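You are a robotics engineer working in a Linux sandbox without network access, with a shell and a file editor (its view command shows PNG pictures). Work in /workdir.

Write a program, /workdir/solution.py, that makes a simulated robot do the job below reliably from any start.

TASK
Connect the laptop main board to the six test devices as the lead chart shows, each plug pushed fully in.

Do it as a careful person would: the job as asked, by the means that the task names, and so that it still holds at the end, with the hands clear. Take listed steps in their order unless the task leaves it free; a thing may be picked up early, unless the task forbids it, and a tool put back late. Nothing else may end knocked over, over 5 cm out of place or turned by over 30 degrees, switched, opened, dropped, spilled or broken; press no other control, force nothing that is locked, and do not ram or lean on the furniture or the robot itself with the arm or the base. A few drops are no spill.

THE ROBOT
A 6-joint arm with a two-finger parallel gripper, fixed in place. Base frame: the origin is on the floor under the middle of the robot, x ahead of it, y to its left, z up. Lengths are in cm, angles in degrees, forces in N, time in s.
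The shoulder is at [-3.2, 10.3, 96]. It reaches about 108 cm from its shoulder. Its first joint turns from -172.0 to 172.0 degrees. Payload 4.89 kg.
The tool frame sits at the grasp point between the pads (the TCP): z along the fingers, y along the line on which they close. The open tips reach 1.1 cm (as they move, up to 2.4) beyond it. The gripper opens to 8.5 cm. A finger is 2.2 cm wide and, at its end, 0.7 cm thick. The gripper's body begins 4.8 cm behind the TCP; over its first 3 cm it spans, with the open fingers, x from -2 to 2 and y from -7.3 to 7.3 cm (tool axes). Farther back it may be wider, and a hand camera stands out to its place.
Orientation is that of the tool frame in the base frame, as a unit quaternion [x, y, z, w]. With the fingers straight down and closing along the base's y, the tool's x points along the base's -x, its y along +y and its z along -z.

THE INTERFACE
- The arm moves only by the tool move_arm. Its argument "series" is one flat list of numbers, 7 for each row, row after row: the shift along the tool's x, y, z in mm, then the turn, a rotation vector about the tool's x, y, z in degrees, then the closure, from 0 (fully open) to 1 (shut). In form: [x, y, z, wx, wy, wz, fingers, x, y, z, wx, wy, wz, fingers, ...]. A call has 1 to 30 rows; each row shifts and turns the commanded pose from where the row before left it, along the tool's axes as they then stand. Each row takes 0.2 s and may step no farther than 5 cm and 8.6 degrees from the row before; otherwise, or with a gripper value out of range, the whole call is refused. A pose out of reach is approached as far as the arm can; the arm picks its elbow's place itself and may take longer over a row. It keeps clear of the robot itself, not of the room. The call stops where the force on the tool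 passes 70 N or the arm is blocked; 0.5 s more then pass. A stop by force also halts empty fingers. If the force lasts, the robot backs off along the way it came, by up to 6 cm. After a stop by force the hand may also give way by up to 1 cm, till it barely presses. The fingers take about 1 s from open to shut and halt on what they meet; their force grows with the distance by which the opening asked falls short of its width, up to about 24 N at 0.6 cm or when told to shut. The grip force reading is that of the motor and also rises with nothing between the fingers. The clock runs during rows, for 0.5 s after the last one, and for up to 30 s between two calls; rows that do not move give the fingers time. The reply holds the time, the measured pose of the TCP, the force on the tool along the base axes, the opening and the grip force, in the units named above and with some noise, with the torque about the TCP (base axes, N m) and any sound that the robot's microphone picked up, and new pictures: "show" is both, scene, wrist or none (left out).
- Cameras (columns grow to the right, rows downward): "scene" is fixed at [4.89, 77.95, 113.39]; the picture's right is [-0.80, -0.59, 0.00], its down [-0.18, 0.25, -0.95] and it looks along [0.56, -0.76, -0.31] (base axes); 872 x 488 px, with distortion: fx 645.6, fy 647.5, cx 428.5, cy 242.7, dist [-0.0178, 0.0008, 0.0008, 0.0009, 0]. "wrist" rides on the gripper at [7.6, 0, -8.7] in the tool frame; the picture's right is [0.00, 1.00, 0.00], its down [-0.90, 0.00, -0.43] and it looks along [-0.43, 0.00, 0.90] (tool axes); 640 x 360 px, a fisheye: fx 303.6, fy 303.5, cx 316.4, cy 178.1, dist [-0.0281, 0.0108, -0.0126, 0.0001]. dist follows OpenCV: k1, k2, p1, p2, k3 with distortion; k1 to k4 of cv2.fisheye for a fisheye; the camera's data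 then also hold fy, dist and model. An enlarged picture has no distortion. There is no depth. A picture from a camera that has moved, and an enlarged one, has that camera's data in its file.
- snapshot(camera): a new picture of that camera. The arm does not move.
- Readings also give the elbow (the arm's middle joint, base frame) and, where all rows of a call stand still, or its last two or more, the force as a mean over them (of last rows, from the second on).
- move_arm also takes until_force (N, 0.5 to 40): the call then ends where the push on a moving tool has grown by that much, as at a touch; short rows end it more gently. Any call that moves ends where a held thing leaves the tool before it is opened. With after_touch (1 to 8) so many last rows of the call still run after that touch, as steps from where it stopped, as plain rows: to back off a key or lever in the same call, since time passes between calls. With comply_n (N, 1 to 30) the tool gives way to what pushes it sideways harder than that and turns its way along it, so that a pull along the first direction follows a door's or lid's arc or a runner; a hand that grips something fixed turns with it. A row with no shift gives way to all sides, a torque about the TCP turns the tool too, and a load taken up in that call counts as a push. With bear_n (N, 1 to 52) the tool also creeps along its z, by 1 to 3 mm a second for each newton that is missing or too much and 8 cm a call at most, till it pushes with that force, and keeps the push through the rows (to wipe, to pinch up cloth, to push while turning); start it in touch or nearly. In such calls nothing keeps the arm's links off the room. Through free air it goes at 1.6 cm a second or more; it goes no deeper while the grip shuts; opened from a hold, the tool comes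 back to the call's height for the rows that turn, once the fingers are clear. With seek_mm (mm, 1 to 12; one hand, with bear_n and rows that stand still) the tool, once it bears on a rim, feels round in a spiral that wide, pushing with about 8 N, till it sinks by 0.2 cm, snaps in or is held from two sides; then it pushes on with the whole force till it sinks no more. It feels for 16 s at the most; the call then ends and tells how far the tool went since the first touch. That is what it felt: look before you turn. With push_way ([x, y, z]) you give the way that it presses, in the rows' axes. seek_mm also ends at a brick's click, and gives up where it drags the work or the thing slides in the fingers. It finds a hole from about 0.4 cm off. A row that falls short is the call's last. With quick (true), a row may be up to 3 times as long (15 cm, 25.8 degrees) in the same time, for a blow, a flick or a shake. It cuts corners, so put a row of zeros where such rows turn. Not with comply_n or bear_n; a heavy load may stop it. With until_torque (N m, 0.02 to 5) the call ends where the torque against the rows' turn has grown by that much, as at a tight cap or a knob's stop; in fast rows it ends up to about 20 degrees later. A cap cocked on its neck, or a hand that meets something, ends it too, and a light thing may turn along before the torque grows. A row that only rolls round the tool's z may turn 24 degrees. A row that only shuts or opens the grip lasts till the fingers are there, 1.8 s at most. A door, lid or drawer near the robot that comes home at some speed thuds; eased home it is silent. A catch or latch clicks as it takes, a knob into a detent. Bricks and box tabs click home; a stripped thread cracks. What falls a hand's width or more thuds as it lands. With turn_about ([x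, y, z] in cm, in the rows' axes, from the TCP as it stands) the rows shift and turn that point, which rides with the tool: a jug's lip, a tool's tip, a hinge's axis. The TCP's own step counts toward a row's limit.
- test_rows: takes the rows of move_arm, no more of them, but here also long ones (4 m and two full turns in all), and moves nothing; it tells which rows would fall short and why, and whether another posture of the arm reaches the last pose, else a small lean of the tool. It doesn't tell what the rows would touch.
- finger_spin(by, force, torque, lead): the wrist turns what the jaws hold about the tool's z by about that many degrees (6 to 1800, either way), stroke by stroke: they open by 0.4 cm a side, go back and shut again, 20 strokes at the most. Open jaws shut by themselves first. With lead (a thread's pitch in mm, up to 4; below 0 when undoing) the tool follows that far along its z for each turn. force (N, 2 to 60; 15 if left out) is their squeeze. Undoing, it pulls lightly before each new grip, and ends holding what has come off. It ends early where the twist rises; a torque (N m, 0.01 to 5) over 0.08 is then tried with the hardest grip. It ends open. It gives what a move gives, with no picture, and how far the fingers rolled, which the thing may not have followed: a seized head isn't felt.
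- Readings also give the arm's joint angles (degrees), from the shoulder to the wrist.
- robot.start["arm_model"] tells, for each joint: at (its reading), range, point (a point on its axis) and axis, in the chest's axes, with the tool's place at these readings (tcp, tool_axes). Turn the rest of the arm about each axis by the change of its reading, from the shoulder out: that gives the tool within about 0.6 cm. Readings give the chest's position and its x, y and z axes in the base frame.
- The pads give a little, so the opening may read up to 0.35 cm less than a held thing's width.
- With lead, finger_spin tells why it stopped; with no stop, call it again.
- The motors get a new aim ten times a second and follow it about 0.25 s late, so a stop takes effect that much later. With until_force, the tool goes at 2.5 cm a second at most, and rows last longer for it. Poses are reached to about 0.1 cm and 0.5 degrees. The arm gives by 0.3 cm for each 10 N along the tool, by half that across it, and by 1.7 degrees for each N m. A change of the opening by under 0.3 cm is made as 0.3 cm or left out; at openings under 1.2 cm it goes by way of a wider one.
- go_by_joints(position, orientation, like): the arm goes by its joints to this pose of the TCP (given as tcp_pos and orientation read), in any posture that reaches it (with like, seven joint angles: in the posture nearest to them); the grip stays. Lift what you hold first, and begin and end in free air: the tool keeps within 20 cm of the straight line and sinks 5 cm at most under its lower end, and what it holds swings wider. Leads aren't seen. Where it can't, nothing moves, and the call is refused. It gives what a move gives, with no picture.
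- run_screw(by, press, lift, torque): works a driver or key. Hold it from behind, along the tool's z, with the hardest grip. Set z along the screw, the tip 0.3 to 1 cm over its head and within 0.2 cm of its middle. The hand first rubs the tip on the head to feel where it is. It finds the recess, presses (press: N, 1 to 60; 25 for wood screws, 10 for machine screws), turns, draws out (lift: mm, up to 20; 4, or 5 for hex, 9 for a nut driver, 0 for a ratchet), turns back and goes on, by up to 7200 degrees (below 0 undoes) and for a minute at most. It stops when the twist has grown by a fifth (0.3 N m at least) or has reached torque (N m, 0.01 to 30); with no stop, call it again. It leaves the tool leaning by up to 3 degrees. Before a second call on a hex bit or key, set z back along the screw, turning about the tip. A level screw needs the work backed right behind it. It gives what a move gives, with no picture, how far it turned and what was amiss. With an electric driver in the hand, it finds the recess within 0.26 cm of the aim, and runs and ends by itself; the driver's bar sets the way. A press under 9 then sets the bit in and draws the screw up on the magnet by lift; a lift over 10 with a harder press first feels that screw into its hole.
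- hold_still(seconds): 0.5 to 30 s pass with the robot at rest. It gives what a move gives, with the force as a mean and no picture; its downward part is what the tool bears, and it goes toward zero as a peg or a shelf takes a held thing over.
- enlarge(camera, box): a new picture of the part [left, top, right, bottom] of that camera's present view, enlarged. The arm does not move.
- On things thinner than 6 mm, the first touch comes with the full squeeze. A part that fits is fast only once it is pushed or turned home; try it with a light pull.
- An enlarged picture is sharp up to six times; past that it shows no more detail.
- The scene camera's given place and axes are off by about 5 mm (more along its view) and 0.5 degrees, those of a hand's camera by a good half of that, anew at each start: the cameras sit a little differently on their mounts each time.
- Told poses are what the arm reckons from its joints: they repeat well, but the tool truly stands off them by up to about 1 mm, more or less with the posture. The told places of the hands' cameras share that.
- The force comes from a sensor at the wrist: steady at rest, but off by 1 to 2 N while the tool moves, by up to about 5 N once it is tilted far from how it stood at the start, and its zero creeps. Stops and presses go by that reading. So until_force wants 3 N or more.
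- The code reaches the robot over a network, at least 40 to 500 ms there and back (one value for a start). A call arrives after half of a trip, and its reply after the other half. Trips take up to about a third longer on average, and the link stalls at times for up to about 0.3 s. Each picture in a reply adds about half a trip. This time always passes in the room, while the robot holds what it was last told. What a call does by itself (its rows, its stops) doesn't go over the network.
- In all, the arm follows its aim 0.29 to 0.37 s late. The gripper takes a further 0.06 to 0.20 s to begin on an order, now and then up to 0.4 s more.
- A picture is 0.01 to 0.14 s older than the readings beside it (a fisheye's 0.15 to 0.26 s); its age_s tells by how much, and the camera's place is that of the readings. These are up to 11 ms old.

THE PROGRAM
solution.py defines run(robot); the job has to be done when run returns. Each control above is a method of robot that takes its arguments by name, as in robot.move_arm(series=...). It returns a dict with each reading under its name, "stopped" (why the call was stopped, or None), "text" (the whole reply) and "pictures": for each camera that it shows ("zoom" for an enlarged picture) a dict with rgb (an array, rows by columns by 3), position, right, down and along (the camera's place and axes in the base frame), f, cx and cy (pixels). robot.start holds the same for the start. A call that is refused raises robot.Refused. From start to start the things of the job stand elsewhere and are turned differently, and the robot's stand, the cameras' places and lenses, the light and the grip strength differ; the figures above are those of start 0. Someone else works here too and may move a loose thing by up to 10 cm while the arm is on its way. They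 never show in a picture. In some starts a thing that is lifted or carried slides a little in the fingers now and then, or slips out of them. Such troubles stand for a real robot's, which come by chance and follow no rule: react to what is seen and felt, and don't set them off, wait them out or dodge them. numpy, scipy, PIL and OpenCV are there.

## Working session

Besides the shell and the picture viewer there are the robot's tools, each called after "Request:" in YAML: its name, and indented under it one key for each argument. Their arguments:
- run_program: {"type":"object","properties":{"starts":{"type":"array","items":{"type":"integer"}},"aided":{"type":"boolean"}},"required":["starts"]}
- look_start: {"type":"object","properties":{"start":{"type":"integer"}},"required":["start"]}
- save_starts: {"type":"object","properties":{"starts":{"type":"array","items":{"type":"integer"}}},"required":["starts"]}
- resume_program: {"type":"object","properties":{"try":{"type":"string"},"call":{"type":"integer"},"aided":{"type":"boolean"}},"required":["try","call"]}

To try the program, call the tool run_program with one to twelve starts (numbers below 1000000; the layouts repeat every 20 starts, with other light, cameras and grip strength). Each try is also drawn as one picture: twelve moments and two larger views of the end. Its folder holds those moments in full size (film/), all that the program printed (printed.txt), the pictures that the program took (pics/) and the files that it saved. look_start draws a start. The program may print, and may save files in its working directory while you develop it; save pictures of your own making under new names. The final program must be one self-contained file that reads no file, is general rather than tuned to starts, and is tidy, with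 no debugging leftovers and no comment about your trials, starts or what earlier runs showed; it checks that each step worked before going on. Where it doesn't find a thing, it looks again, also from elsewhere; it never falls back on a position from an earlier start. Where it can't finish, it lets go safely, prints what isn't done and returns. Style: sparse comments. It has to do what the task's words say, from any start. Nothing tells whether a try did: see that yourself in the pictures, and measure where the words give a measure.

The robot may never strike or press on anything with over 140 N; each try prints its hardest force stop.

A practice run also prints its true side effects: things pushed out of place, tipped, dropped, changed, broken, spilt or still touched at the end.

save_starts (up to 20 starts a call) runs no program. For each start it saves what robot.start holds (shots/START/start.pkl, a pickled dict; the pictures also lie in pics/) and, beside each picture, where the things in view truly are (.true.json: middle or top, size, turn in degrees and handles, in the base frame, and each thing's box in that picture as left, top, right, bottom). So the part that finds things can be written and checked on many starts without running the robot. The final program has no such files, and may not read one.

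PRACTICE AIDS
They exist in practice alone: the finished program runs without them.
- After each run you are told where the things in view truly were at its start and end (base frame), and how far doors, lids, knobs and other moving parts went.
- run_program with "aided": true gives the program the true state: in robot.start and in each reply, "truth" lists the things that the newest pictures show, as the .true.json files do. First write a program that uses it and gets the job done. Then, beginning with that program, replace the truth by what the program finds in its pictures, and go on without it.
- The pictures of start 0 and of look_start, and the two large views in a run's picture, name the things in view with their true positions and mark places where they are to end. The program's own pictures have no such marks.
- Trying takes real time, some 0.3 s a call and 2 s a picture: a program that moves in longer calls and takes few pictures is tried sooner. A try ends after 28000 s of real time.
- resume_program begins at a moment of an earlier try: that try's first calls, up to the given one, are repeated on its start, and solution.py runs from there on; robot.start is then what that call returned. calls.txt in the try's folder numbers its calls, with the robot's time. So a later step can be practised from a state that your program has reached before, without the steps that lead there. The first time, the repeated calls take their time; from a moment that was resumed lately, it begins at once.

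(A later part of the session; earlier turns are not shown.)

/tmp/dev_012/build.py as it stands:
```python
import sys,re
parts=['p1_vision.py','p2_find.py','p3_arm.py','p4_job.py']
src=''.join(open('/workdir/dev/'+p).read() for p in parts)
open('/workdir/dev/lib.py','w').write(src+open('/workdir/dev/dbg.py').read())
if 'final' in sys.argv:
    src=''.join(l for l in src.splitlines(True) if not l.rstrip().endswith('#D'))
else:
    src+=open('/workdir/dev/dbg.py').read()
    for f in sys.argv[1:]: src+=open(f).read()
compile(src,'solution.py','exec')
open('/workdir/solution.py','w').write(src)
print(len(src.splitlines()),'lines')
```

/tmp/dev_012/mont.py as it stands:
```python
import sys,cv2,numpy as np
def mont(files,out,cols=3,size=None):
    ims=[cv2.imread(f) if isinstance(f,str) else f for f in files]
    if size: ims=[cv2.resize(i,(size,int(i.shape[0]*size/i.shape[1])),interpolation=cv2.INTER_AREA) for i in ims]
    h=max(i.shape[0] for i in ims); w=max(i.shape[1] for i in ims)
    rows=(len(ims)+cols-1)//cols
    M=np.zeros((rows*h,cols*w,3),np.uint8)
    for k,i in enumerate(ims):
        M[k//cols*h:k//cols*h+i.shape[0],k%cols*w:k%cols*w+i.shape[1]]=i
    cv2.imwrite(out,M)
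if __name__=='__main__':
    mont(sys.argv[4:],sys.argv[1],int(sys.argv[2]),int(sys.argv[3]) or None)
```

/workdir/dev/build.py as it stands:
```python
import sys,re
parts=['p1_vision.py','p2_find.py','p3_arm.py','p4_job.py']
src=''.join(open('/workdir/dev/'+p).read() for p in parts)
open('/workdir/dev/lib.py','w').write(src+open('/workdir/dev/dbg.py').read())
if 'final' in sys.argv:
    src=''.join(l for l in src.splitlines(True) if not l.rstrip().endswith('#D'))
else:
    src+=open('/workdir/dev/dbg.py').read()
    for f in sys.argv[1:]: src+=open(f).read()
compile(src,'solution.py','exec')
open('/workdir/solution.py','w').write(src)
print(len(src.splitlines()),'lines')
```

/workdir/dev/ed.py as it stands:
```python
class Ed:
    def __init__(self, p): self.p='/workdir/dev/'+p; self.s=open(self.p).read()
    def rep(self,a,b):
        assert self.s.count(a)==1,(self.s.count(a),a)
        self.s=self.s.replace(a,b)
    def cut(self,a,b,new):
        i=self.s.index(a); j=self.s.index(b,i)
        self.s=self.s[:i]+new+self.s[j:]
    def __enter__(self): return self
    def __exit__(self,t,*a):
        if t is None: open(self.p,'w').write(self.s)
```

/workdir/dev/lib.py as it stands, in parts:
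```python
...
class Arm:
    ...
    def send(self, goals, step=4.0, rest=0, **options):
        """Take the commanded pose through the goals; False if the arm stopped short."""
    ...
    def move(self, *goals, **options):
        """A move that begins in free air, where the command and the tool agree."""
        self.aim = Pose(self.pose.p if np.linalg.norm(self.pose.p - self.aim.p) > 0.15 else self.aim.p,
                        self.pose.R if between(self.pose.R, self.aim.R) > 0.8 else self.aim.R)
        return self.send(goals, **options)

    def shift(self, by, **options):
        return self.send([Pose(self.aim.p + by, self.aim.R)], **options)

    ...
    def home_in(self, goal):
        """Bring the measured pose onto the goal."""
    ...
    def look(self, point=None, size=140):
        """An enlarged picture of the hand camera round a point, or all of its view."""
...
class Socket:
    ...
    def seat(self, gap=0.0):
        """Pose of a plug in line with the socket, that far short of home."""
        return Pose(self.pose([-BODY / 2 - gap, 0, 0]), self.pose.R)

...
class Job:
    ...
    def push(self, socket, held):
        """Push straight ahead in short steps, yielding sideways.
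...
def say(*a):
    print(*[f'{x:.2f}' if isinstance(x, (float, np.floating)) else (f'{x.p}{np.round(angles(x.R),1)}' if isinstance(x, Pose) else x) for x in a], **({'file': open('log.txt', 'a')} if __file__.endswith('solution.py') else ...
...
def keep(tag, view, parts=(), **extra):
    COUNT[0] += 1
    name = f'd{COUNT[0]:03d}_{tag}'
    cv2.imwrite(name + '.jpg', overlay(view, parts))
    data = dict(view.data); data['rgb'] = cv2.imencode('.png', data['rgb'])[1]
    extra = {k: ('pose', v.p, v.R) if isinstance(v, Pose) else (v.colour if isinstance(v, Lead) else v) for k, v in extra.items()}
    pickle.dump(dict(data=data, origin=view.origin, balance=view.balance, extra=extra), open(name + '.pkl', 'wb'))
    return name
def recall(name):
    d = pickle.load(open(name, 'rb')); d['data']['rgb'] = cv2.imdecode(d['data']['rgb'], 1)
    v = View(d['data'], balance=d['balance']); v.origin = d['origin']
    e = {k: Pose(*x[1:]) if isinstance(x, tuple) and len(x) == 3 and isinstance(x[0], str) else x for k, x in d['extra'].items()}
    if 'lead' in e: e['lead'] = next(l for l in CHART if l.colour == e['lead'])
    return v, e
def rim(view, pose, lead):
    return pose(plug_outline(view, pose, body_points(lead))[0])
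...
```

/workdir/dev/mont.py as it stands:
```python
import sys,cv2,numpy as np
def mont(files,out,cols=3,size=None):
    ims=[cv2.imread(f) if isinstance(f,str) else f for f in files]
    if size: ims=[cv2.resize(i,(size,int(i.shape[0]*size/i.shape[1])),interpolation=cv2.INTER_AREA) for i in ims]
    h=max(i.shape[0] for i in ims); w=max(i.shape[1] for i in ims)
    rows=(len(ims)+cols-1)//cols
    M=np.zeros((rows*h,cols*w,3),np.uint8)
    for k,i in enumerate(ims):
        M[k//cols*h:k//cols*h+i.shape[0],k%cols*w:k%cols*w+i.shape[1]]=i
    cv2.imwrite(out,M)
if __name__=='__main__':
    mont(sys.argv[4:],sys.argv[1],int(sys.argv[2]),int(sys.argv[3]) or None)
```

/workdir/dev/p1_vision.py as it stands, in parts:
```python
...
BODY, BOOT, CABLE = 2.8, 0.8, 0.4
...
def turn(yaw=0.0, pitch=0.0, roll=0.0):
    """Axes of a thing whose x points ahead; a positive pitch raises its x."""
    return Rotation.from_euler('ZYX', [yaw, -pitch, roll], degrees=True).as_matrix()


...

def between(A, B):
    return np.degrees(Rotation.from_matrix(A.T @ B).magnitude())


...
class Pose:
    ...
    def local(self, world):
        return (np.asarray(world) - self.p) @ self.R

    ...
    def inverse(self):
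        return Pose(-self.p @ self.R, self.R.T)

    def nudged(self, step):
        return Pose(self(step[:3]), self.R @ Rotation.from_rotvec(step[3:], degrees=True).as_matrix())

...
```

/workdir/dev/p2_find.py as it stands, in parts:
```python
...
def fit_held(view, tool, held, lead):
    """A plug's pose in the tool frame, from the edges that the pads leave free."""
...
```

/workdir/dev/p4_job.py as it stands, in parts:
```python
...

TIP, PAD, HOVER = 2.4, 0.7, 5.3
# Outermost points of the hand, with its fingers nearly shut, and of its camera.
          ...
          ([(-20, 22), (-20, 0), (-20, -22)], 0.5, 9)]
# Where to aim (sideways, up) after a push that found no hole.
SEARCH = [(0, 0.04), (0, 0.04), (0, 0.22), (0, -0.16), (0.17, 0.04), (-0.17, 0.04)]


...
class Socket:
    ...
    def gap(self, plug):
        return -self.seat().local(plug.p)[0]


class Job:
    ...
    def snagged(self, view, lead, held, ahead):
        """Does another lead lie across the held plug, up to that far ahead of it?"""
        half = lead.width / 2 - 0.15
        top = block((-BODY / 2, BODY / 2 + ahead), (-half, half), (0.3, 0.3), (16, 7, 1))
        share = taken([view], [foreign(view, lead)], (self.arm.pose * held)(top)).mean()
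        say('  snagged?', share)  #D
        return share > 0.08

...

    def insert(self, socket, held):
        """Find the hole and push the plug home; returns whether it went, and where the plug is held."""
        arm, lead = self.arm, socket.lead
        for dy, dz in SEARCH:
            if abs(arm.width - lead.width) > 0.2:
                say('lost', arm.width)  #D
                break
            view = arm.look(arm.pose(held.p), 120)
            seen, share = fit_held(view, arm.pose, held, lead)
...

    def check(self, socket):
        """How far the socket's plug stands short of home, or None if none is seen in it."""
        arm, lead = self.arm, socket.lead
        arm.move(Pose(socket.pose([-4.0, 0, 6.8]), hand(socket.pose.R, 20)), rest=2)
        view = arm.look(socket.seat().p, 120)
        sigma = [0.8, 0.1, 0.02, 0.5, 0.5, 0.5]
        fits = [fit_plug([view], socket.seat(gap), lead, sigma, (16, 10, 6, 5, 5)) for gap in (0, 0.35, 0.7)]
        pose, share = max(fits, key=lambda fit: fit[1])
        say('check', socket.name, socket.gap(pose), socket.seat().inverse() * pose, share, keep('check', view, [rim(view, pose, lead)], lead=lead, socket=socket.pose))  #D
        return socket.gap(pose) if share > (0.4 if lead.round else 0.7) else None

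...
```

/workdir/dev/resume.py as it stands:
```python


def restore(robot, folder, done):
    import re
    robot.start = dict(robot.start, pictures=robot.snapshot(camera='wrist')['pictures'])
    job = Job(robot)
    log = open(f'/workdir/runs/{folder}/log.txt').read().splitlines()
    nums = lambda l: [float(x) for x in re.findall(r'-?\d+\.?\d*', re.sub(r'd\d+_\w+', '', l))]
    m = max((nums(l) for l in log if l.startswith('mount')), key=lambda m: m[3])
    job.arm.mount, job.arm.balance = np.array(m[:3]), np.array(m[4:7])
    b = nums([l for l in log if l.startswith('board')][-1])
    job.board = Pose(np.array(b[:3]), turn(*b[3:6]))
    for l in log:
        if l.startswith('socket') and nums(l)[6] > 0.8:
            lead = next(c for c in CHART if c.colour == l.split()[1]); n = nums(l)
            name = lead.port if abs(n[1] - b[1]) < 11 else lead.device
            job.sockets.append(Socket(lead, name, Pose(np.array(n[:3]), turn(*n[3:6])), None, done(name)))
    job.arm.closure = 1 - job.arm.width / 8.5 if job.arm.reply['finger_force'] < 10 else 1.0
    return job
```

```bash
cd /workdir && awk '/===== TEST SPEAKER/{p=1} p' runs/019_start107/log.txt | grep -v offer | cut -c1-130 | head -120
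```

```text
===== TEST SPEAKER green t 543.60
  approach (13, np.float64(0.0))
inspect [ 69.85 -10.81  74.47][-18.  -0.   0.] -> [ 69.63 -10.74  74.58][-17.4   1.6  -0. ] 0.95 d099_look d100_look
  room [0.  0.  0.5 0.5] [0. 0. 0. 0. 0. 0. 0. 0.]
  down [-0.04 -0.03 -0.01] [-0.3 -1.3  1.1] 1.88
  grip 0.92 39.40 [-0.42 -1.29  1.48]
  at grip [-0.08 -0.05 -0.  ][-0.  0.  0.] 1.00 d101_grip
  snagged? 0.00
  in hand [-0.05 -0.03  0.  ][-0.  0.  0.] 1.00 d102_hand
  snagged? 0.00
    push [0.04 0.06] 1.22 [-2.21  1.17  0.79] False 0.88
    push [0.1  0.08] 0.98 [-5.02  1.87  3.59] False 0.88
    push [0.1 0.1] 0.66 [-4.84  2.35  1.41] False 0.88
    push [0.12 0.13] 0.54 [-13.65   0.49   2.4 ] False 0.88
    push [0.11 0.12] 0.50 [-17.39   1.58   2.96] False 0.88
    push [0.11 0.09] 0.47 [-21.13   1.14   3.81] False 0.88
    push [0.12 0.1 ] 0.46 [-23.46  -1.04   2.35] False 0.88
    push [0.12 0.11] 0.46 [-30.3   -0.09   3.37] False 0.88
    relaxed [-0.71  0.78 -0.66] 0.46
  in hand [-0.02 -0.04  0.  ][-0.  0.  0.] 1.00 d103_hand
  snagged? 0.00
    push [0.03 0.08] 1.24 [-2.52  1.31  0.23] False 0.88
    push [0.09 0.12] 1.00 [-3.98  2.09  1.66] False 0.88
    push [0.1  0.11] 0.65 [-4.72  2.16  1.21] False 0.88
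    push [0.09 0.11] 0.52 [-14.3    0.71   2.59] False 0.88
    push [0.09 0.1 ] 0.48 [-17.44   1.55   3.13] False 0.88
    push [0.12 0.12] 0.47 [-19.89  -0.12   3.41] False 0.88
    push [0.11 0.13] 0.44 [-24.88   0.14   2.91] False 0.88
    push [0.11 0.14] 0.45 [-26.3    0.09   2.89] False 0.88
    push [0.09 0.13] 0.43 [-33.42   1.14   3.9 ] False 0.88
    relaxed [-0.47  0.43 -0.24] 0.44
  in hand [-0.05 -0.04 -0.  ][-0.  0.  0.] 1.00 d104_hand
  snagged? 0.00
    push [-0.01  0.15] 1.27 [-2.6   0.69 -0.45] False 0.88
    push [0.05 0.13] 1.03 [-3.72  2.04 -0.97] False 0.88
    push [0.08 0.12] 0.68 [-3.63  2.46 -0.77] False 0.88
    push [0.1  0.11] 0.59 [-13.01   2.26   0.78] False 0.88
    push [0.1  0.11] 0.55 [-16.84   1.75   1.62] False 0.88
    push [0.08 0.13] 0.50 [-20.63   0.97   2.36] False 0.88
    push [0.09 0.13] 0.47 [-23.26  -0.98   2.67] False 0.88
    push [0.1  0.14] 0.45 [-29.89  -0.28   2.04] False 0.88
    relaxed [ 0.46  1.88 -1.2 ] 0.46
  in hand [-0.03 -0.04  0.  ][-0.  0.  0.] 1.00 d105_hand
  snagged? 0.00
    push [ 0.02 -0.17] 1.37 [-5.39 -0.04  0.92] False 0.88
    push [ 0.02 -0.16] 1.36 [-15.56   0.5    3.82] False 0.88
    push [ 0.02 -0.14] 1.37 [-19.09  -0.04   2.64] False 0.88
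    relaxed [-0.66  0.07 -0.07] 1.35
  in hand [-0.03 -0.05  0.  ][-0.  0.  0.] 1.00 d106_hand
  snagged? 0.00
    push [0.16 0.02] 1.24 [-1.68 -1.44  1.18] False 0.88
    push [0.12 0.12] 1.01 [-4.24 -0.72  2.53] False 0.88
    push [0.13 0.12] 0.66 [-4.73 -2.93  2.2 ] False 0.88
    push [0.12 0.14] 0.59 [-12.61  -2.49   2.75] False 0.88
    push [0.09 0.13] 0.53 [-18.35  -1.39   3.62] False 0.88
    push [0.1  0.12] 0.46 [-21.65  -1.58   4.29] False 0.88
    push [0.1  0.12] 0.46 [-24.34  -1.9    4.94] False 0.88
    push [0.1  0.14] 0.45 [-30.27  -1.12   4.15] False 0.88
    relaxed [-0.86  0.99 -0.45] 0.46
  in hand [-0.09 -0.04  0.  ][-0.  0.  0.] 1.00 d107_hand
  snagged? 0.00
    push [-0.16 -0.03] 1.38 [-5.04  1.01  0.92] False 0.88
    push [-0.16 -0.01] 1.38 [-15.3    0.62   3.7 ] False 0.88
    push [-0.15  0.01] 1.37 [-19.2   -0.03   2.38] False 0.88
    relaxed [-1.43  0.46 -0.38] 1.35
  put down [67.1  -6.38 74.47][-0. -0.  0.]
d108_plan d109_plan d110_plan
===== NETWORK HUB yellow t 712.30
  approach (13, np.float64(-0.0))
inspect [64.9  41.84 74.67][-0. -0.  0.] -> [64.85 41.85 74.73][ 0.3 -0.4 -0.6] 0.87 d111_look d112_look
  room [0.  0.  0.5 0.5] [0. 0. 0. 0. 0. 0. 0. 0.]
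  down [-0.   -0.    0.03] [-0.5 -1.5  0.8] 2.40
  grip 1.40 39.60 [-0.42 -1.28  0.95]
  at grip [-0.05 -0.09 -0.04][ 0.   1.2 -0.1] 1.00 d113_grip
  snagged? 0.00
  in hand [-0.06 -0.06 -0.01][ 0.1  1.5 -0.2] 1.00 d114_hand
  snagged? 0.00
    push [0.02 0.07] 1.12 [-0.01 -0.03  0.16] False 1.40
    push [ 0.07 -0.03] 0.90 [-3.68 -0.08 -0.98] False 1.40
    push [ 0.04 -0.03] 0.62 [-3.42  0.71 -1.2 ] False 1.40
    push [ 0.03 -0.01] 0.42 [-10.61  -0.6    1.86] False 1.40
    push [ 0.08 -0.  ] 0.31 [-14.76  -1.1    1.63] False 1.40
    push [0.07 0.01] 0.01 [-9.18  0.69 -0.36] True 1.40
    push [ 0.07 -0.  ] -0.06 [-15.24  -0.3    0.56] True 1.40
    push [ 0.07 -0.  ] -0.07 [-19.73  -1.31   1.52] True 1.40
    relaxed [-1.04  0.58 -0.44] -0.06
check NETWORK HUB -0.05 [ 0.05 -0.02 -0.01][-0.1  0.2 -0.1] 1.00 d115_check
d116_plan d117_plan d118_plan
===== TEST SPEAKER green t 763.40
  approach (13, np.float64(0.0))
inspect [ 71.   -11.01  74.47][-16.  -0.   0.] -> [ 70.91 -10.98  74.57][-14.   1.  -0.] 1.00 d119_look d120_look
  room [0.  0.  0.5 0.5] [0. 0. 0. 0. 0. 0. 0. 0.]
  down [-0.01  0.06  0.  ] [-0.6 -1.3  0.7] 1.88
  grip 0.92 39.90 [-0.5  -1.24  0.95]
  at grip [-0.   -0.07 -0.  ][-0.  0.  0.] 1.00 d121_grip
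  snagged? 0.00
  in hand [-0.03 -0.05  0.  ][-0.  0.  0.] 1.00 d122_hand
  snagged? 0.00
    push [0.07 0.01] 1.22 [-2.12  1.05 -0.14] False 0.88
    push [0.09 0.03] 0.95 [-5.19  1.75  1.07] False 0.88
    push [0.09 0.02] 0.64 [-5.66  2.15  0.83] False 0.88
    push [0.09 0.06] 0.47 [-12.04   1.28   1.57] False 0.88
    push [0.12 0.04] 0.38 [-15.53   0.91   1.98] False 0.88
    push [0.11 0.05] 0.04 [-9.47 -0.04 -1.2 ] True 0.88
    push [0.11 0.04] 0.01 [-15.8    0.25   0.06] True 0.88
    push [0.09 0.05] -0.01 [-22.81   1.15   3.21] True 0.88
    relaxed [-0.98  0.03 -1.1 ] -0.01
check TEST SPEAKER -0.02 [0.02 0.02 0.  ][-0.1  0.2  0. ] 0.96 d123_check
check DISK DOCK -0.01 [ 0.01 -0.01  0.01][-0.1  0.   0. ] 0.97 d124_check
check LOAD TESTER -0.09 [ 0.09 -0.03 -0.02][ 0.  -0.  -0.1] 1.00 d125_check
check TEST SPEAKER -0.03 [0.03 0.01 0.  ][-0.1  0.2  0. ] 0.97 d126_check
check AUDIO -0.07 [ 0.07  0.04 -0.01][-0. -0. -0.] 0.90 d127_check
check TYPE C -0.08 [ 0.08 -0.01 -0.01][ 0.   0.3 -0.1] 0.97 d128_check
check USB -0.01 [ 0.01 -0.06  0.  ][-0.  -0.  -0.1] 0.95 d129_check
check NETWORK -0.07 [ 0.07 -0.01 -0.01][ 0.1  0.2 -0.2] 0.95 d130_check
check VIDEO 0.05 [-0.05 -0.02  0.  ][-0.   0.5 -0.1] 0.90 d131_check
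check POWER -0.03 [ 0.03 -0.01 -0.  ][ 0.   0.3 -0. ] 0.91 d132_check
check BENCH SUPPLY -0.05 [ 0.05 -0.02 -0.  ][ 0.1  0.  -0.1] 0.79 d133_check
check TEST MONITOR 0.03 [-0.03 -0.02  0.01][-0.   0.6 -0.2] 0.99 d134_check
check NETWORK HUB -0.05 [ 0.05 -0.04 -0.01][-0.1  0.3 -0. ] 1.00 d135_check
```

```bash
cd /workdir && awk '/===== TEST SPEAKER/{p=1} p' runs/019_start122/log.txt | grep -v offer | cut -c1-150 | head -34; python3 dev/mont.py v/a.png 4 400 runs/019_start122/d10[6-8]*.jpg runs/019_start122/d11[2-4]*.jpg runs/019_start122/d11[89]*.jpg
```

```text
===== TEST SPEAKER green t 688.10
  approach (20, np.float64(-20.0))
inspect [72.17 -4.4  74.47][34.1 -0.   0. ] -> [71.68 -4.56 74.78][36.2 -1.7  0. ] 0.98 d107_look d108_look
STOP stopped in row 4: the force on the tool changed by as much as was asked; the commanded pose now lies on the row's line, as far along as the tool 
  down [-0.72 -0.17  1.74] [-5.6  0.   3.2] 3.53
d109_plan d110_plan d111_plan
===== TEST SPEAKER green t 712.10
  approach (20, np.float64(-20.0))
inspect [72.22 -4.4  74.47][36.1 -0.   0. ] -> [71.85 -4.57 74.62][39.  -0.6  0. ] 0.99 d112_look d113_look
  down [ 0.02 -0.02 -0.03] [-1.8 -2.2  0.3] 3.46
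  grip 0.94 33.00 [-3.67  1.39  0.88]
  at grip [-0.44  0.03  0.  ][ 0.  0. -0.] 1.00 d114_grip
  put down [ 67.08 -10.91  74.47][ 0.1 -0.   0. ]
d115_plan d116_plan d117_plan
===== TEST SPEAKER green t 745.90
  approach (13, np.float64(0.0))
inspect [ 67.03 -11.31  74.47][-31.9  -0.    0. ] -> [ 67.   -11.26  74.46][-30.8   0.8  -0. ] 1.00 d118_look d119_look
  room [0.  0.  0.5 0.5] [0. 0. 0. 0. 0. 0. 0. 0.]
  down [-0.01  0.04  0.02] [-0.8  1.  -0.8] 1.87
  grip 0.94 32.10 [-0.95  0.89 -0.66]
  at grip [-0.01 -0.06  0.  ][-0.  0.  0.] 1.00 d120_grip
  snagged? 0.00
  in hand [-0.01  0.    0.  ][-0.  0.  0.] 1.00 d121_hand
  snagged? 0.00
    push [-0.    0.04] 1.26 [-0.23  0.02  0.19] False 0.86
    push [0.04 0.03] 0.97 [-3.68  1.25  1.4 ] False 0.86
    push [0.07 0.04] 0.63 [-3.88  1.57  0.41] False 0.86
    push [0.1  0.06] 0.46 [-10.75   0.7    1.51] False 0.86
    push [0.07 0.05] 0.39 [-14.58   0.58   2.55] False 0.86
    push [0.07 0.03] 0.01 [-9.3   0.22  0.4 ] True 0.86
    push [0.07 0.04] -0.03 [-15.67   0.25   0.81] True 0.86
    push [0.08 0.07] -0.04 [-21.01   0.34   2.63] True 0.86
    relaxed [-0.2   0.5  -0.09] -0.04
check TEST SPEAKER -0.03 [0.03 0.01 0.01][-0.3  0.2  0. ] 0.93 d122_check
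```

```bash
cd /workdir && python3 dev/mont.py v/a.png 4 400 runs/019_start107/d099*.jpg runs/019_start107/d10[0-3]*.jpg runs/019_start107/d107*.jpg runs/019_start107/d12[23]*.jpg runs/019_start122/d10[6-8]*.jpg runs/019_start122/d114*.jpg
```

```text
(no output)
```

View /workdir/v/a.png

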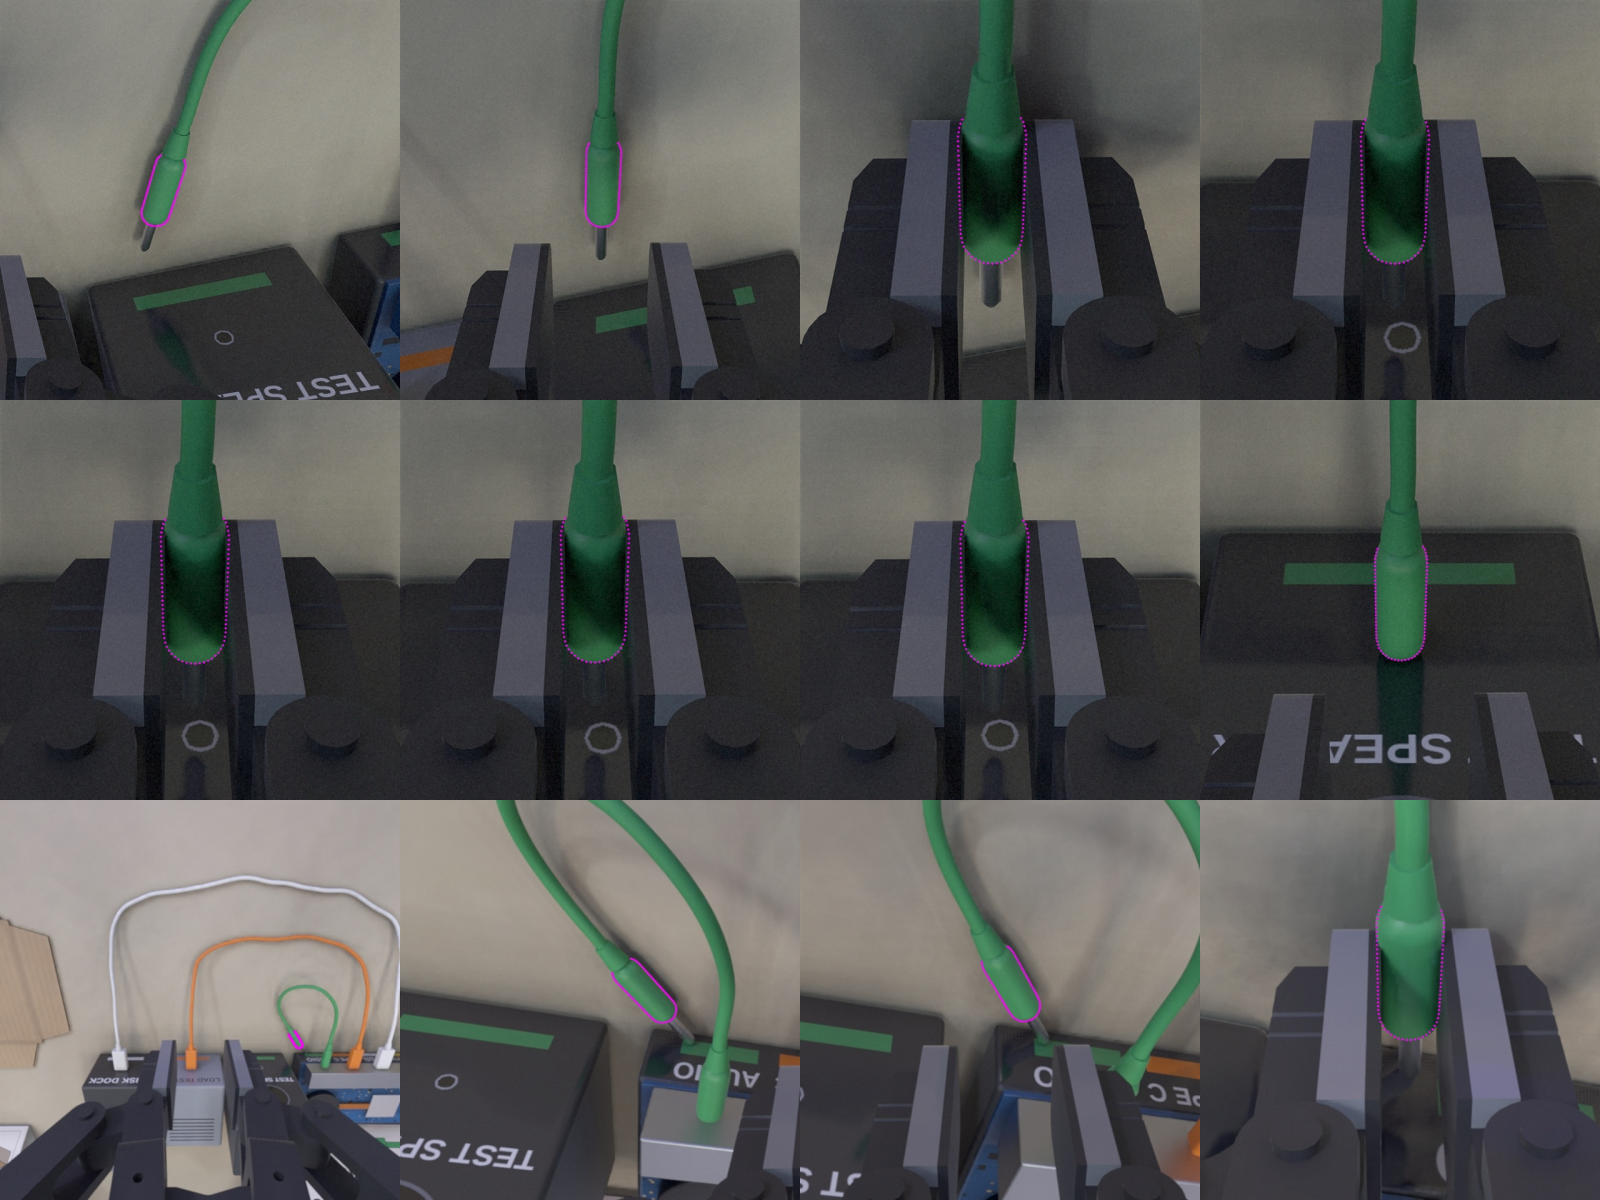

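```bash
cd /workdir && awk '$2>543 && $2<580' runs/019_start107/calls.txt | tr '\n' ';' | cut -c1-900; echo; cat > /tmp/r3.py <<'EOF'


def run(robot):
    job = restore(robot, '019_start107', lambda n: n not in ('TEST SPEAKER', 'NETWORK HUB'))
    arm = job.arm
    _, e = recall('/workdir/runs/019_start107/d102_hand.pkl')
    s = next(s for s in job.sockets if s.name == 'TEST SPEAKER')
    s.pose, held0, lead = e['socket'], e['held'], s.lead
    arm.closure = 1.0
    say('start', arm.pose * held0, s.seat())
    old = arm.read
    def read(reply):
        old(reply); TQ[0] = np.array(reply['torque'])
    arm.read = read
    for yaw, pitch in ((0, 0), (0, 3), (0, 0), (0, -3), (0, 6), (0, 1.5), (2, 0), (-2, 0)):
        tip = Pose(np.array([BODY / 2 + 1.0, 0, 0]), np.eye(3))
        held = held0
        goal = s.seat(lead.nose + 0.25).nudged([0, 0.06, 0.1, 0, 0, 0]) * tip * Pose(np.zeros(3), turn(yaw, pitch)) * tip.inverse()
        arm.home_in(goal * held.inverse())
        arm.send([], rest=2)
        t0 = TQ[0]
        say('=== yaw, pitch', yaw, pitch)
        snapped, touch = job.push(s, held)
        say('   result', snapped, touch, 'torque', TQ[0] - t0)
        arm.shift(-(lead.nose + 1.0) * s.pose.R[:, 0], step=0.4, rest=2)
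        view = arm.look(arm.pose(held.p), 120)
        seen, share = fit_held(view, arm.pose, held, lead)
        say('   in hand', held.inverse() * seen, share)
TQ = [None]
EOF
python3 dev/build.py dev/resume.py /tmp/r3.py
```

```text
376 543.6 s move_arm;377 543.8 s enlarge;378 544.8 s test_rows;379 548.5 s move_arm;380 548.7 s enlarge;381 550.4 s move_arm;382 550.6 s enlarge;383 552.9 s move_arm;384 554.5 s move_arm;385 555.9 s move_arm;386 556.0 s enlarge;387 560.9 s move_arm;388 561.1 s enlarge;389 562.4 s move_arm;390 563.4 s move_arm;391 564.4 s move_arm;392 565.6 s move_arm;393 567.1 s move_arm;394 568.7 s move_arm;395 570.3 s move_arm;396 571.9 s move_arm;397 573.3 s move_arm;398 574.7 s move_arm;399 576.1 s move_arm;400 577.5 s move_arm;401 579.0 s move_arm;

1169 lines
```

Request:
resume_program:
  try: "019_start107"
  call: 388

```text
start 107: the program ran to its end; ended at 764 s after 146 calls; force stops 0; side effects: tr green lead b is still touched; picture: runs/020_start107/film.png
truly, at the start (base frame, cm): red test lead middle [59.6, 20.7, 74.3]; red plug middle [66.4, 17.5, 74.5], turned -83.0 degrees; red plug middle [65.4, 25.4, 74.5], turned -83.0 degrees; blue test lead middle [57.1, 23.1, 74.2]; blue plug middle [67.1, 12.7, 74.5], turned -91.0 degrees; blue plug middle [67.6, 33.0, 74.5], turned -91.0 degrees; yellow test lead middle [51.1, 25.4, 74.2]; yellow plug middle [65.4, 9.3, 74.6], turned -89.0 degrees; yellow plug middle [65.0, 41.9, 74.6], turned -89.0 degrees; white test lead middle [53.9, -7.9, 74.2]; white plug middle [70.8, 5.4, 74.4], turned -95.0 degrees; white plug middle [65.1, -26.6, 74.4], turned -101.0 degrees; orange test lead middle [55.9, -8.9, 74.2]; orange plug middle [68.1, -1.4, 74.4],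 turned -104.0 degrees; orange plug middle [63.5, -21.2, 74.4], turned -103.0 degrees; green test lead middle [54.4, -1.4, 74.5]
truly, at the end (base frame, cm): red test lead middle [66.3, 20.2, 77.2]; red plug middle [72.7, 16.2, 77.6], turned -90.0 degrees; red plug middle [72.7, 24.2, 77.6], turned -90.0 degrees; blue test lead middle [62.6, 22.7, 75.5]; blue plug middle [72.6, 12.6, 77.5], turned -90.0 degrees; blue plug middle [72.6, 32.9, 77.6], turned -90.0 degrees; yellow test lead middle [54.9, 25.2, 74.7]; yellow plug middle [72.9, 9.0, 77.6], turned -90.0 degrees; yellow plug middle [65.0, 41.9, 74.6], turned -89.0 degrees; white test lead middle [58.8, -10.6, 75.3]; white plug middle [72.6, 5.4, 77.6], turned -90.0 degrees; white plug middle [72.7, -27.2, 77.6], turned -90.0 degrees; orange test lead middle [62.6, -8.3, 75.6]; orange plug middle [72.5, 1.8, 77.6], turned -90.0 degrees; orange plug middle [72.5, -18.5, 77.6], turned -90.0 degrees; green test lead middle [65.1, -5.1, 77.4]
```

```bash
cd /workdir && awk '/===|result|in hand|start/{print; next} /push/{n++; l=l" | "$(NF-5+0)} {}' /dev/null; python3 - <<'EOF'
import re
for l in open('/workdir/runs/020_start107/log.txt'):
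    if 'push' in l:
        n=[float(x) for x in re.findall(r'-?\d+\.?\d*',l)]
        print(f'{n[2]:.2f}:{-n[3]:.0f}({n[0]:.2f},{n[1]:.2f})',end=' ')
    elif 'relaxed' in l: print()
    else: print(l.rstrip()[:120])
EOF
```

```text
start [70.56 -9.9  77.58][ 0.1  0.2 -0.2] [72.73 -9.87 77.62][ 0.2  0.  -0.3]
=== yaw, pitch 0 0
1.24:0(0.04,0.11) 0.99:4(0.10,0.12) 0.64:6(0.07,0.13) 0.62:14(0.10,0.12) 0.56:17(0.11,0.14) 0.53:21(0.12,0.14) 0.52:25(0.11,0.14) 0.51:31(0.11,0.15) 
   result False None torque [ 0.06 -0.05  0.07]
   in hand [-0.01 -0.03 -0.  ][-0.  0.  0.] 1.00
=== yaw, pitch 0 3
1.23:-0(0.09,0.01) 0.95:3(0.09,-0.02) 0.62:4(0.09,-0.00) 0.45:12(0.10,-0.01) 0.37:15(0.09,-0.01) 0.05:9(0.09,-0.01) -0.03:14(0.10,0.02) -0.03:20(0.10,0.03) 
   result True None torque [0.03 0.04 0.02]
   in hand [-0.06 -0.04  0.  ][-0.  0.  0.] 1.00
=== yaw, pitch 0 0
1.21:0(0.03,0.12) 0.98:4(0.11,0.12) 0.65:4(0.10,0.12) 0.57:14(0.10,0.11) 0.52:17(0.12,0.15) 0.51:20(0.13,0.15) 0.49:23(0.13,0.17) 0.47:31(0.10,0.15) 
   result False None torque [ 0.02 -0.03  0.05]
   in hand [-0.05 -0.07 -0.  ][-0. -0.  0.] 1.00
=== yaw, pitch 0 -3
1.25:0(0.10,0.20) 1.01:4(0.11,0.27) 0.90:11(0.09,0.26) 0.74:16(0.09,0.27) 0.73:20(0.09,0.28) 0.72:25(0.09,0.28) 0.69:29(0.11,0.30) 
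   result False None torque [-0.04 -0.02 -0.01]
   in hand [-0.1  -0.04 -0.  ][-0. -0.  0.] 1.00
=== yaw, pitch 0 6
1.25:0(0.09,-0.14) 0.97:4(0.08,-0.14) 0.66:5(0.09,-0.13) 0.53:13(0.10,-0.12) 0.45:18(0.10,-0.10) 0.40:19(0.10,-0.09) 0.14:17(0.08,-0.08) -0.01:14(0.09,-0.09) -0.01:19(0.09,-0.09) 
   result True None torque [ 0.01  0.06 -0.03]
   in hand [-0.06 -0.06 -0.  ][-0.  0.  0.] 1.00
=== yaw, pitch 0 1.50
1.21:1(0.07,0.04) 0.95:5(0.08,0.07) 0.64:5(0.10,0.07) 0.46:12(0.09,0.08) 0.41:16(0.09,0.09) 0.37:20(0.10,0.09) -0.01:15(0.09,0.09) -0.02:15(0.09,0.10) -0.01:20(0.09,0.09) 
   result True None torque [ 0.01 -0.06 -0.02]
   in hand [-0.11 -0.04 -0.  ][-0.  0.  0.] 1.00
=== yaw, pitch 2 0
1.27:-0(-0.00,0.09) 1.03:3(-0.02,0.13) 0.65:5(0.00,0.11) 0.63:14(0.01,0.13) 0.62:19(0.01,0.16) 0.58:21(0.00,0.16) 0.54:24(0.00,0.16) 0.53:28(0.01,0.16) 
   result False None torque [ 0.07  0.   -0.05]
   in hand [-0.05 -0.06 -0.  ][-0.  0.  0.] 1.00
=== yaw, pitch -2 0
1.24:0(0.18,0.10) 1.02:3(0.18,0.13) 0.65:4(0.17,0.11) 0.62:15(0.17,0.13) 0.56:19(0.17,0.15) 0.56:20(0.17,0.16) 0.53:25(0.17,0.16) 0.54:28(0.17,0.15) 
   result False None torque [-0.05 -0.06  0.01]
   in hand [-0.08 -0.06 -0.  ][-0. -0.  0.] 1.00
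```

```bash
cd /workdir && python3 - <<'EOF'
import sys; sys.path.insert(0,'dev')
from ed import Ed
with Ed('p4_job.py') as e:
    e.cut("    def insert(self, socket, held):", "    def check(self, socket):", '''    def in_hand(self, lead, held):
        """The held plug's pose after a fresh look, or None if it is lost or unfit to go in."""
        arm = self.arm
        if abs(arm.width - lead.width) > 0.2:
            say('lost', arm.width)  #D
            return None
        view = arm.look(arm.pose(held.p), 120)
        seen, share = fit_held(view, arm.pose, held, lead)
        say('  in hand', held.inverse() * seen, share, keep('hand', view, [rim(view, arm.pose * seen, lead)], lead=lead, tool=arm.pose, held=held))  #D
        if self.snagged(view, lead, held, lead.nose + 0.5):
            return None
        slid, sight = seen.p - held.p, unit(held.p - arm.camera.p)
        moved = np.linalg.norm(slid - 0.7 * (slid @ sight) * sight) > 0.13 or between(seen.R, held.R) > 4.5
        if share < 0.7 or not moved:
            return held
        say('  slid', slid)  #D
        return seen if 8 < np.degrees(np.arcsin(seen.R[2, 0])) < 38 else None

    def insert(self, socket, held):
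        """Find the hole and push the plug home; returns whether it went, and where the plug is held."""
        arm, lead, misses = self.arm, socket.lead, 0
        for _ in range(len(SEARCH) + 1):
            seen = self.in_hand(lead, held)
            if seen is None:
                break
            held, (dy, dz) = seen, SEARCH[misses % len(SEARCH)]
            arm.home_in(socket.seat(lead.nose + 0.25).nudged([0, dy, dz, 0, 0, 0]) * held.inverse())
            arm.send([], rest=2)
            snapped, touch = self.push(socket, held)
            if snapped:
                return True, held
            rise = socket.pose.local(arm.pose(held.p))[2] - SEARCH[0][1]
            arm.shift(-(lead.nose + 0.8 - socket.gap(arm.pose * held)) * socket.pose.R[:, 0], step=0.4, rest=2)
            misses = 0 if touch is None else misses + 1
            if touch is None:
                # It jammed in the hole; the height at which it settled tells its tilt.
                held = held.nudged([0, 0, 0, 0, np.degrees(1.3 * rise / (BODY / 2 + lead.nose)), 0])
                say('  jammed', rise)  #D
            elif abs(touch - lead.nose) > 0.1:
                # Only a touch tells well where the plug is along the camera's line of sight.
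                sight = unit(held.p - arm.camera.p)
                held = Pose(held.p + sight * np.clip(touch - lead.nose, -0.4, 0.6) / (sight @ held.R[:, 0]), held.R)
                say('  touch moved it', touch - lead.nose)  #D
        return False, held

''')
with Ed('p1_vision.py') as e:
    e.rep('''def between(A, B):''', '''def unit(vector):
    return vector / np.linalg.norm(vector)


def between(A, B):''')
EOF
cat > /tmp/r3.py <<'EOF'


def run(robot):
    job = restore(robot, '019_start107', lambda n: n not in ('TEST SPEAKER', 'NETWORK HUB'))
    arm = job.arm
    _, e = recall('/workdir/runs/019_start107/d102_hand.pkl')
    s = next(s for s in job.sockets if s.name == 'TEST SPEAKER')
    s.pose, held0, lead = e['socket'], e['held'], s.lead
    arm.closure = 1.0
    for pitch in (0, -3, 8, 11, -6):
        say('=== pitch', pitch)
        held = held0.nudged([0, 0, 0, 0, pitch, 0])
        arm.move(s.seat(lead.nose + 0.8) * held.inverse(), step=1, rest=2)
        ok, held = job.insert(s, held)
        say('   result', ok, held0.inverse() * held)
        arm.shift(-(lead.nose + 1.0) * s.pose.R[:, 0], step=0.4, rest=2)
EOF
python3 dev/build.py dev/resume.py /tmp/r3.py; cat > /tmp/pl.py <<'EOF'
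import re,sys
for l in open(sys.argv[1]):
    if ' push ' in l:
        n=[float(x) for x in re.findall(r'-?\d+\.?\d*',l)]
        print(f'{n[2]:.2f}:{-n[3]:.0f}',end=' '); last=n
    elif 'relaxed' in l: print(last[:2])
    elif not any(k in l for k in ('snagged','offer')): print(l.rstrip()[:120])
EOF
```

```text
1173 lines
```

Request:
resume_program:
  try: "019_start107"
  call: 388

```text
start 107: the program ran to its end; ended at 780 s after 154 calls; force stops 0; side effects: tr green lead b is still touched; picture: runs/021_start107/film.png
truly, at the start (base frame, cm): red test lead middle [59.6, 20.7, 74.3]; red plug middle [66.4, 17.5, 74.5], turned -83.0 degrees; red plug middle [65.4, 25.4, 74.5], turned -83.0 degrees; blue test lead middle [57.1, 23.1, 74.2]; blue plug middle [67.1, 12.7, 74.5], turned -91.0 degrees; blue plug middle [67.6, 33.0, 74.5], turned -91.0 degrees; yellow test lead middle [51.1, 25.4, 74.2]; yellow plug middle [65.4, 9.3, 74.6], turned -89.0 degrees; yellow plug middle [65.0, 41.9, 74.6], turned -89.0 degrees; white test lead middle [53.9, -7.9, 74.2]; white plug middle [70.8, 5.4, 74.4], turned -95.0 degrees; white plug middle [65.1, -26.6, 74.4], turned -101.0 degrees; orange test lead middle [55.9, -8.9, 74.2]; orange plug middle [68.1, -1.4, 74.4], turned -104.0 degrees; orange plug middle [63.5, -21.2, 74.4], turned -103.0 degrees; green test lead middle [54.4, -1.4, 74.5]
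truly, at the end (base frame, cm): red test lead middle [66.3, 20.2, 77.2]; red plug middle [72.7, 16.2, 77.6], turned -90.0 degrees; red plug middle [72.7, 24.2, 77.6], turned -90.0 degrees; blue test lead middle [62.6, 22.7, 75.5]; blue plug middle [72.6, 12.6, 77.5], turned -90.0 degrees; blue plug middle [72.6, 32.9, 77.6], turned -90.0 degrees; yellow test lead middle [54.9, 25.2, 74.7]; yellow plug middle [72.9, 9.0, 77.6], turned -90.0 degrees; yellow plug middle [65.0, 41.9, 74.6], turned -89.0 degrees; white test lead middle [58.8, -10.6, 75.3]; white plug middle [72.6, 5.4, 77.6], turned -90.0 degrees; white plug middle [72.7, -27.2, 77.6], turned -90.0 degrees; orange test lead middle [62.6, -8.3, 75.6]; orange plug middle [72.5, 1.8, 77.6], turned -90.0 degrees; orange plug middle [72.5, -18.5, 77.6], turned -90.0 degrees; green test lead middle [64.5, -5.0, 77.9]
```

```bash
cd /workdir && python3 /tmp/pl.py runs/021_start107/log.txt
```

```text
=== pitch 0
  in hand [-0.07 -0.06 -0.  ][-0.  0.  0.] 1.00 d001_hand
1.21:1 0.99:3 0.66:4 0.55:13 0.53:18 0.51:20 0.48:25 0.48:28 [0.12, 0.14]
  jammed 0.05
  in hand [-0.1  -0.04  0.  ][-0.  0.  0.] 1.00 d002_hand
1.24:1 1.00:4 0.66:4 0.53:9 0.43:16 0.37:19 -0.01:14 -0.02:16 -0.02:20 [0.11, 0.09]
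   result True [0. 0. 0.][ 0.  -1.3  0. ]
=== pitch -3
  in hand [-0.08 -0.01  0.  ][ 0.  0. -0.] 1.00 d003_hand
1.31:5 1.27:14 1.26:17 0.73:9 0.71:16 0.71:20 0.70:25 0.69:31 [0.09, 0.31]
  jammed 0.20
  in hand [-0.08 -0.02  0.  ][ 0.  0. -0.] 1.00 d004_hand
1.21:0 0.98:4 0.59:5 0.47:10 0.39:15 0.01:10 -0.02:15 -0.02:21 [0.1, 0.08]
   result True [0. 0. 0.][ 0.  -2.2  0. ]
=== pitch 8
  in hand [ 0.13 -0.04  0.  ][-0.  0.  0.] 1.00 d005_hand
1.36:3 1.04:4 0.71:5 0.63:15 0.59:18 0.55:21 0.50:23 0.40:25 0.35:28 [0.09, -0.12]
  jammed -0.19
  in hand [ 0.03 -0.05  0.  ][ 0.  0. -0.] 1.00 d006_hand
1.27:3 1.01:5 0.66:6 0.51:12 0.43:16 0.05:9 0.04:18 [0.08, 0.08]
   result True [0. 0. 0.][ 0.  -2.9  0. ]
=== pitch 11
  in hand [ 0.29 -0.04  0.  ][ 0.  0. -0.] 1.00 d007_hand
  slid [-0.26 -0.04  0.12]
1.21:-0 1.13:9 1.14:18 [0.04, -0.03]
  touch moved it -0.27
  in hand [-0.02 -0.01  0.  ][ 0.  0. -0.] 1.00 d008_hand
1.28:2 1.05:4 0.78:10 0.74:14 0.70:19 0.67:24 0.65:28 [0.05, -0.08]
  jammed -0.16
  in hand [-0.19 -0.01  0.  ][ 0.  0. -0.] 1.00 d009_hand
1.33:3 1.02:6 0.66:5 0.53:12 0.46:15 0.07:9 0.04:16 0.03:20 [0.05, 0.18]
   result True [ 0.05 -0.04  0.15][ 0.  -6.7 -0. ]
=== pitch -6
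  in hand [-0.22 -0.04 -0.  ][ 0. -0. -0.] 0.82 d010_hand
  slid [ 0.22 -0.04 -0.03]
   result False [0. 0. 0.][0. 6. 0.]
```

```bash
cd /workdir && python3 - <<'EOF'
import sys; sys.path.insert(0,'dev')
from ed import Ed
with Ed('p4_job.py') as e:
    e.rep("""# Where to aim (sideways, up) after a push that found no hole.
SEARCH = [(0, 0.04), (0, 0.04), (0, 0.22), (0, -0.16), (0.17, 0.04), (-0.17, 0.04)]
""", """# Where to aim (sideways, up) after so many pushes that found no hole.
SEARCH = [(0, 0), (0, 0), (0, 0.18), (0, -0.2), (0.17, 0), (-0.17, 0)]
""")
    e.rep("TIP, PAD, HOVER = 2.4, 0.7, 5.3", "TIP, PAD, HOVER, SAG = 2.4, 0.7, 5.3, 0.04")
    e.rep(".nudged([0, dy, dz, 0, 0, 0])", ".nudged([0, dy, dz + SAG, 0, 0, 0])")
    e.rep("[2] - SEARCH[0][1]", "[2] - SAG")
with open('dev/events.py') as f: s=f.read()
print(s)
EOF
python3 dev/build.py
```

```text
import sys,re,glob
import numpy as np
num=lambda l:[float(x) for x in re.findall(r'-?\d+\.?\d*',re.sub(r'd\d+_\w+','',l))]
for d in sys.argv[1:]:
    L=open(d+'/log.txt').read().splitlines()
    print('##',d, *[l[:34] for l in L if l.startswith('mount')], 'socket looks',sum(l.startswith('socket') for l in L))
    blocks=[];cur=None;offers={}
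    for l in L:
        if 'offer' in l:
            m=re.match(r'\s*offer (.*?) \[',l); offers[m.group(1)]=l
        if l.startswith('====='): cur=[l,offers.get(' '.join(l.split()[1:-3]),'')]; blocks.append(cur)
        elif cur is not None and 'offer' not in l: cur.append(l)
    for b in blocks:
        ev=[]
        hands=[l for l in b if 'in hand' in l]; grips=[l for l in b if 'at grip' in l]
        rnd='red' in b[0] or 'green' in b[0]
        if len(hands)!=1: ev.append(f'{len(hands)} pushes')
        for l in b:
            if l.startswith('inspect'):
                n=num(l); o=num(b[1].split('[',1)[1]) if b[1] else n
                if len(n)<13 or np.hypot(n[6]-o[0],n[7]-o[1])>0.7 or n[12]<0.7 or abs(n[10])>5 or abs(n[11])>5 or n[8]>75: ev.append(l[:110]+' offer '+str(o[:2]))
            if 'room' in l and num(l)[0]>0.1: ev.append(l[:36])
            if 'in hand' in l or 'at grip' in l:
                n=num(l)
                if (rnd and (abs(n[0])>0.15 or n[6]<0.7)) or (not rnd and (np.linalg.norm(n[:3])>0.35 or abs(n[4])>4 or n[6]<0.8)): ev.append(l.strip())
            if any(k in l for k in ('slid','STOP','lost','put down','touch moved','cable')): ev.append(l.strip()[:100])
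            if 'snagged' in l and num(l)[0]>0.05: ev.append(l.strip())
            if l.startswith('check'):
                n=num(l)
                if n[0]>0.12 or n[-1]<0.6: ev.append(l.strip())
            if 'approach' in l and not re.search(r'\(13, np.float64\(-?0.0\)',l): ev.append(l.strip())
            if '  down' in l and (abs(num(l)[2])>0.15 or np.linalg.norm(num(l)[3:6])>3.5): ev.append(l.strip())
            if '  grip' in l and np.linalg.norm(num(l)[2:5])>4: ev.append(l.strip())
        p=[num(l) for l in b if 'push' in l]
        if p:
            m=np.abs(np.array([q[3:6] for q in p])).max(0)
            if m[0]>24 or max(m[1:])>6: ev.append(f'forces {m}')
        if ev: print(b[0][6:]); [print('     ',e) for e in ev]

1138 lines
```

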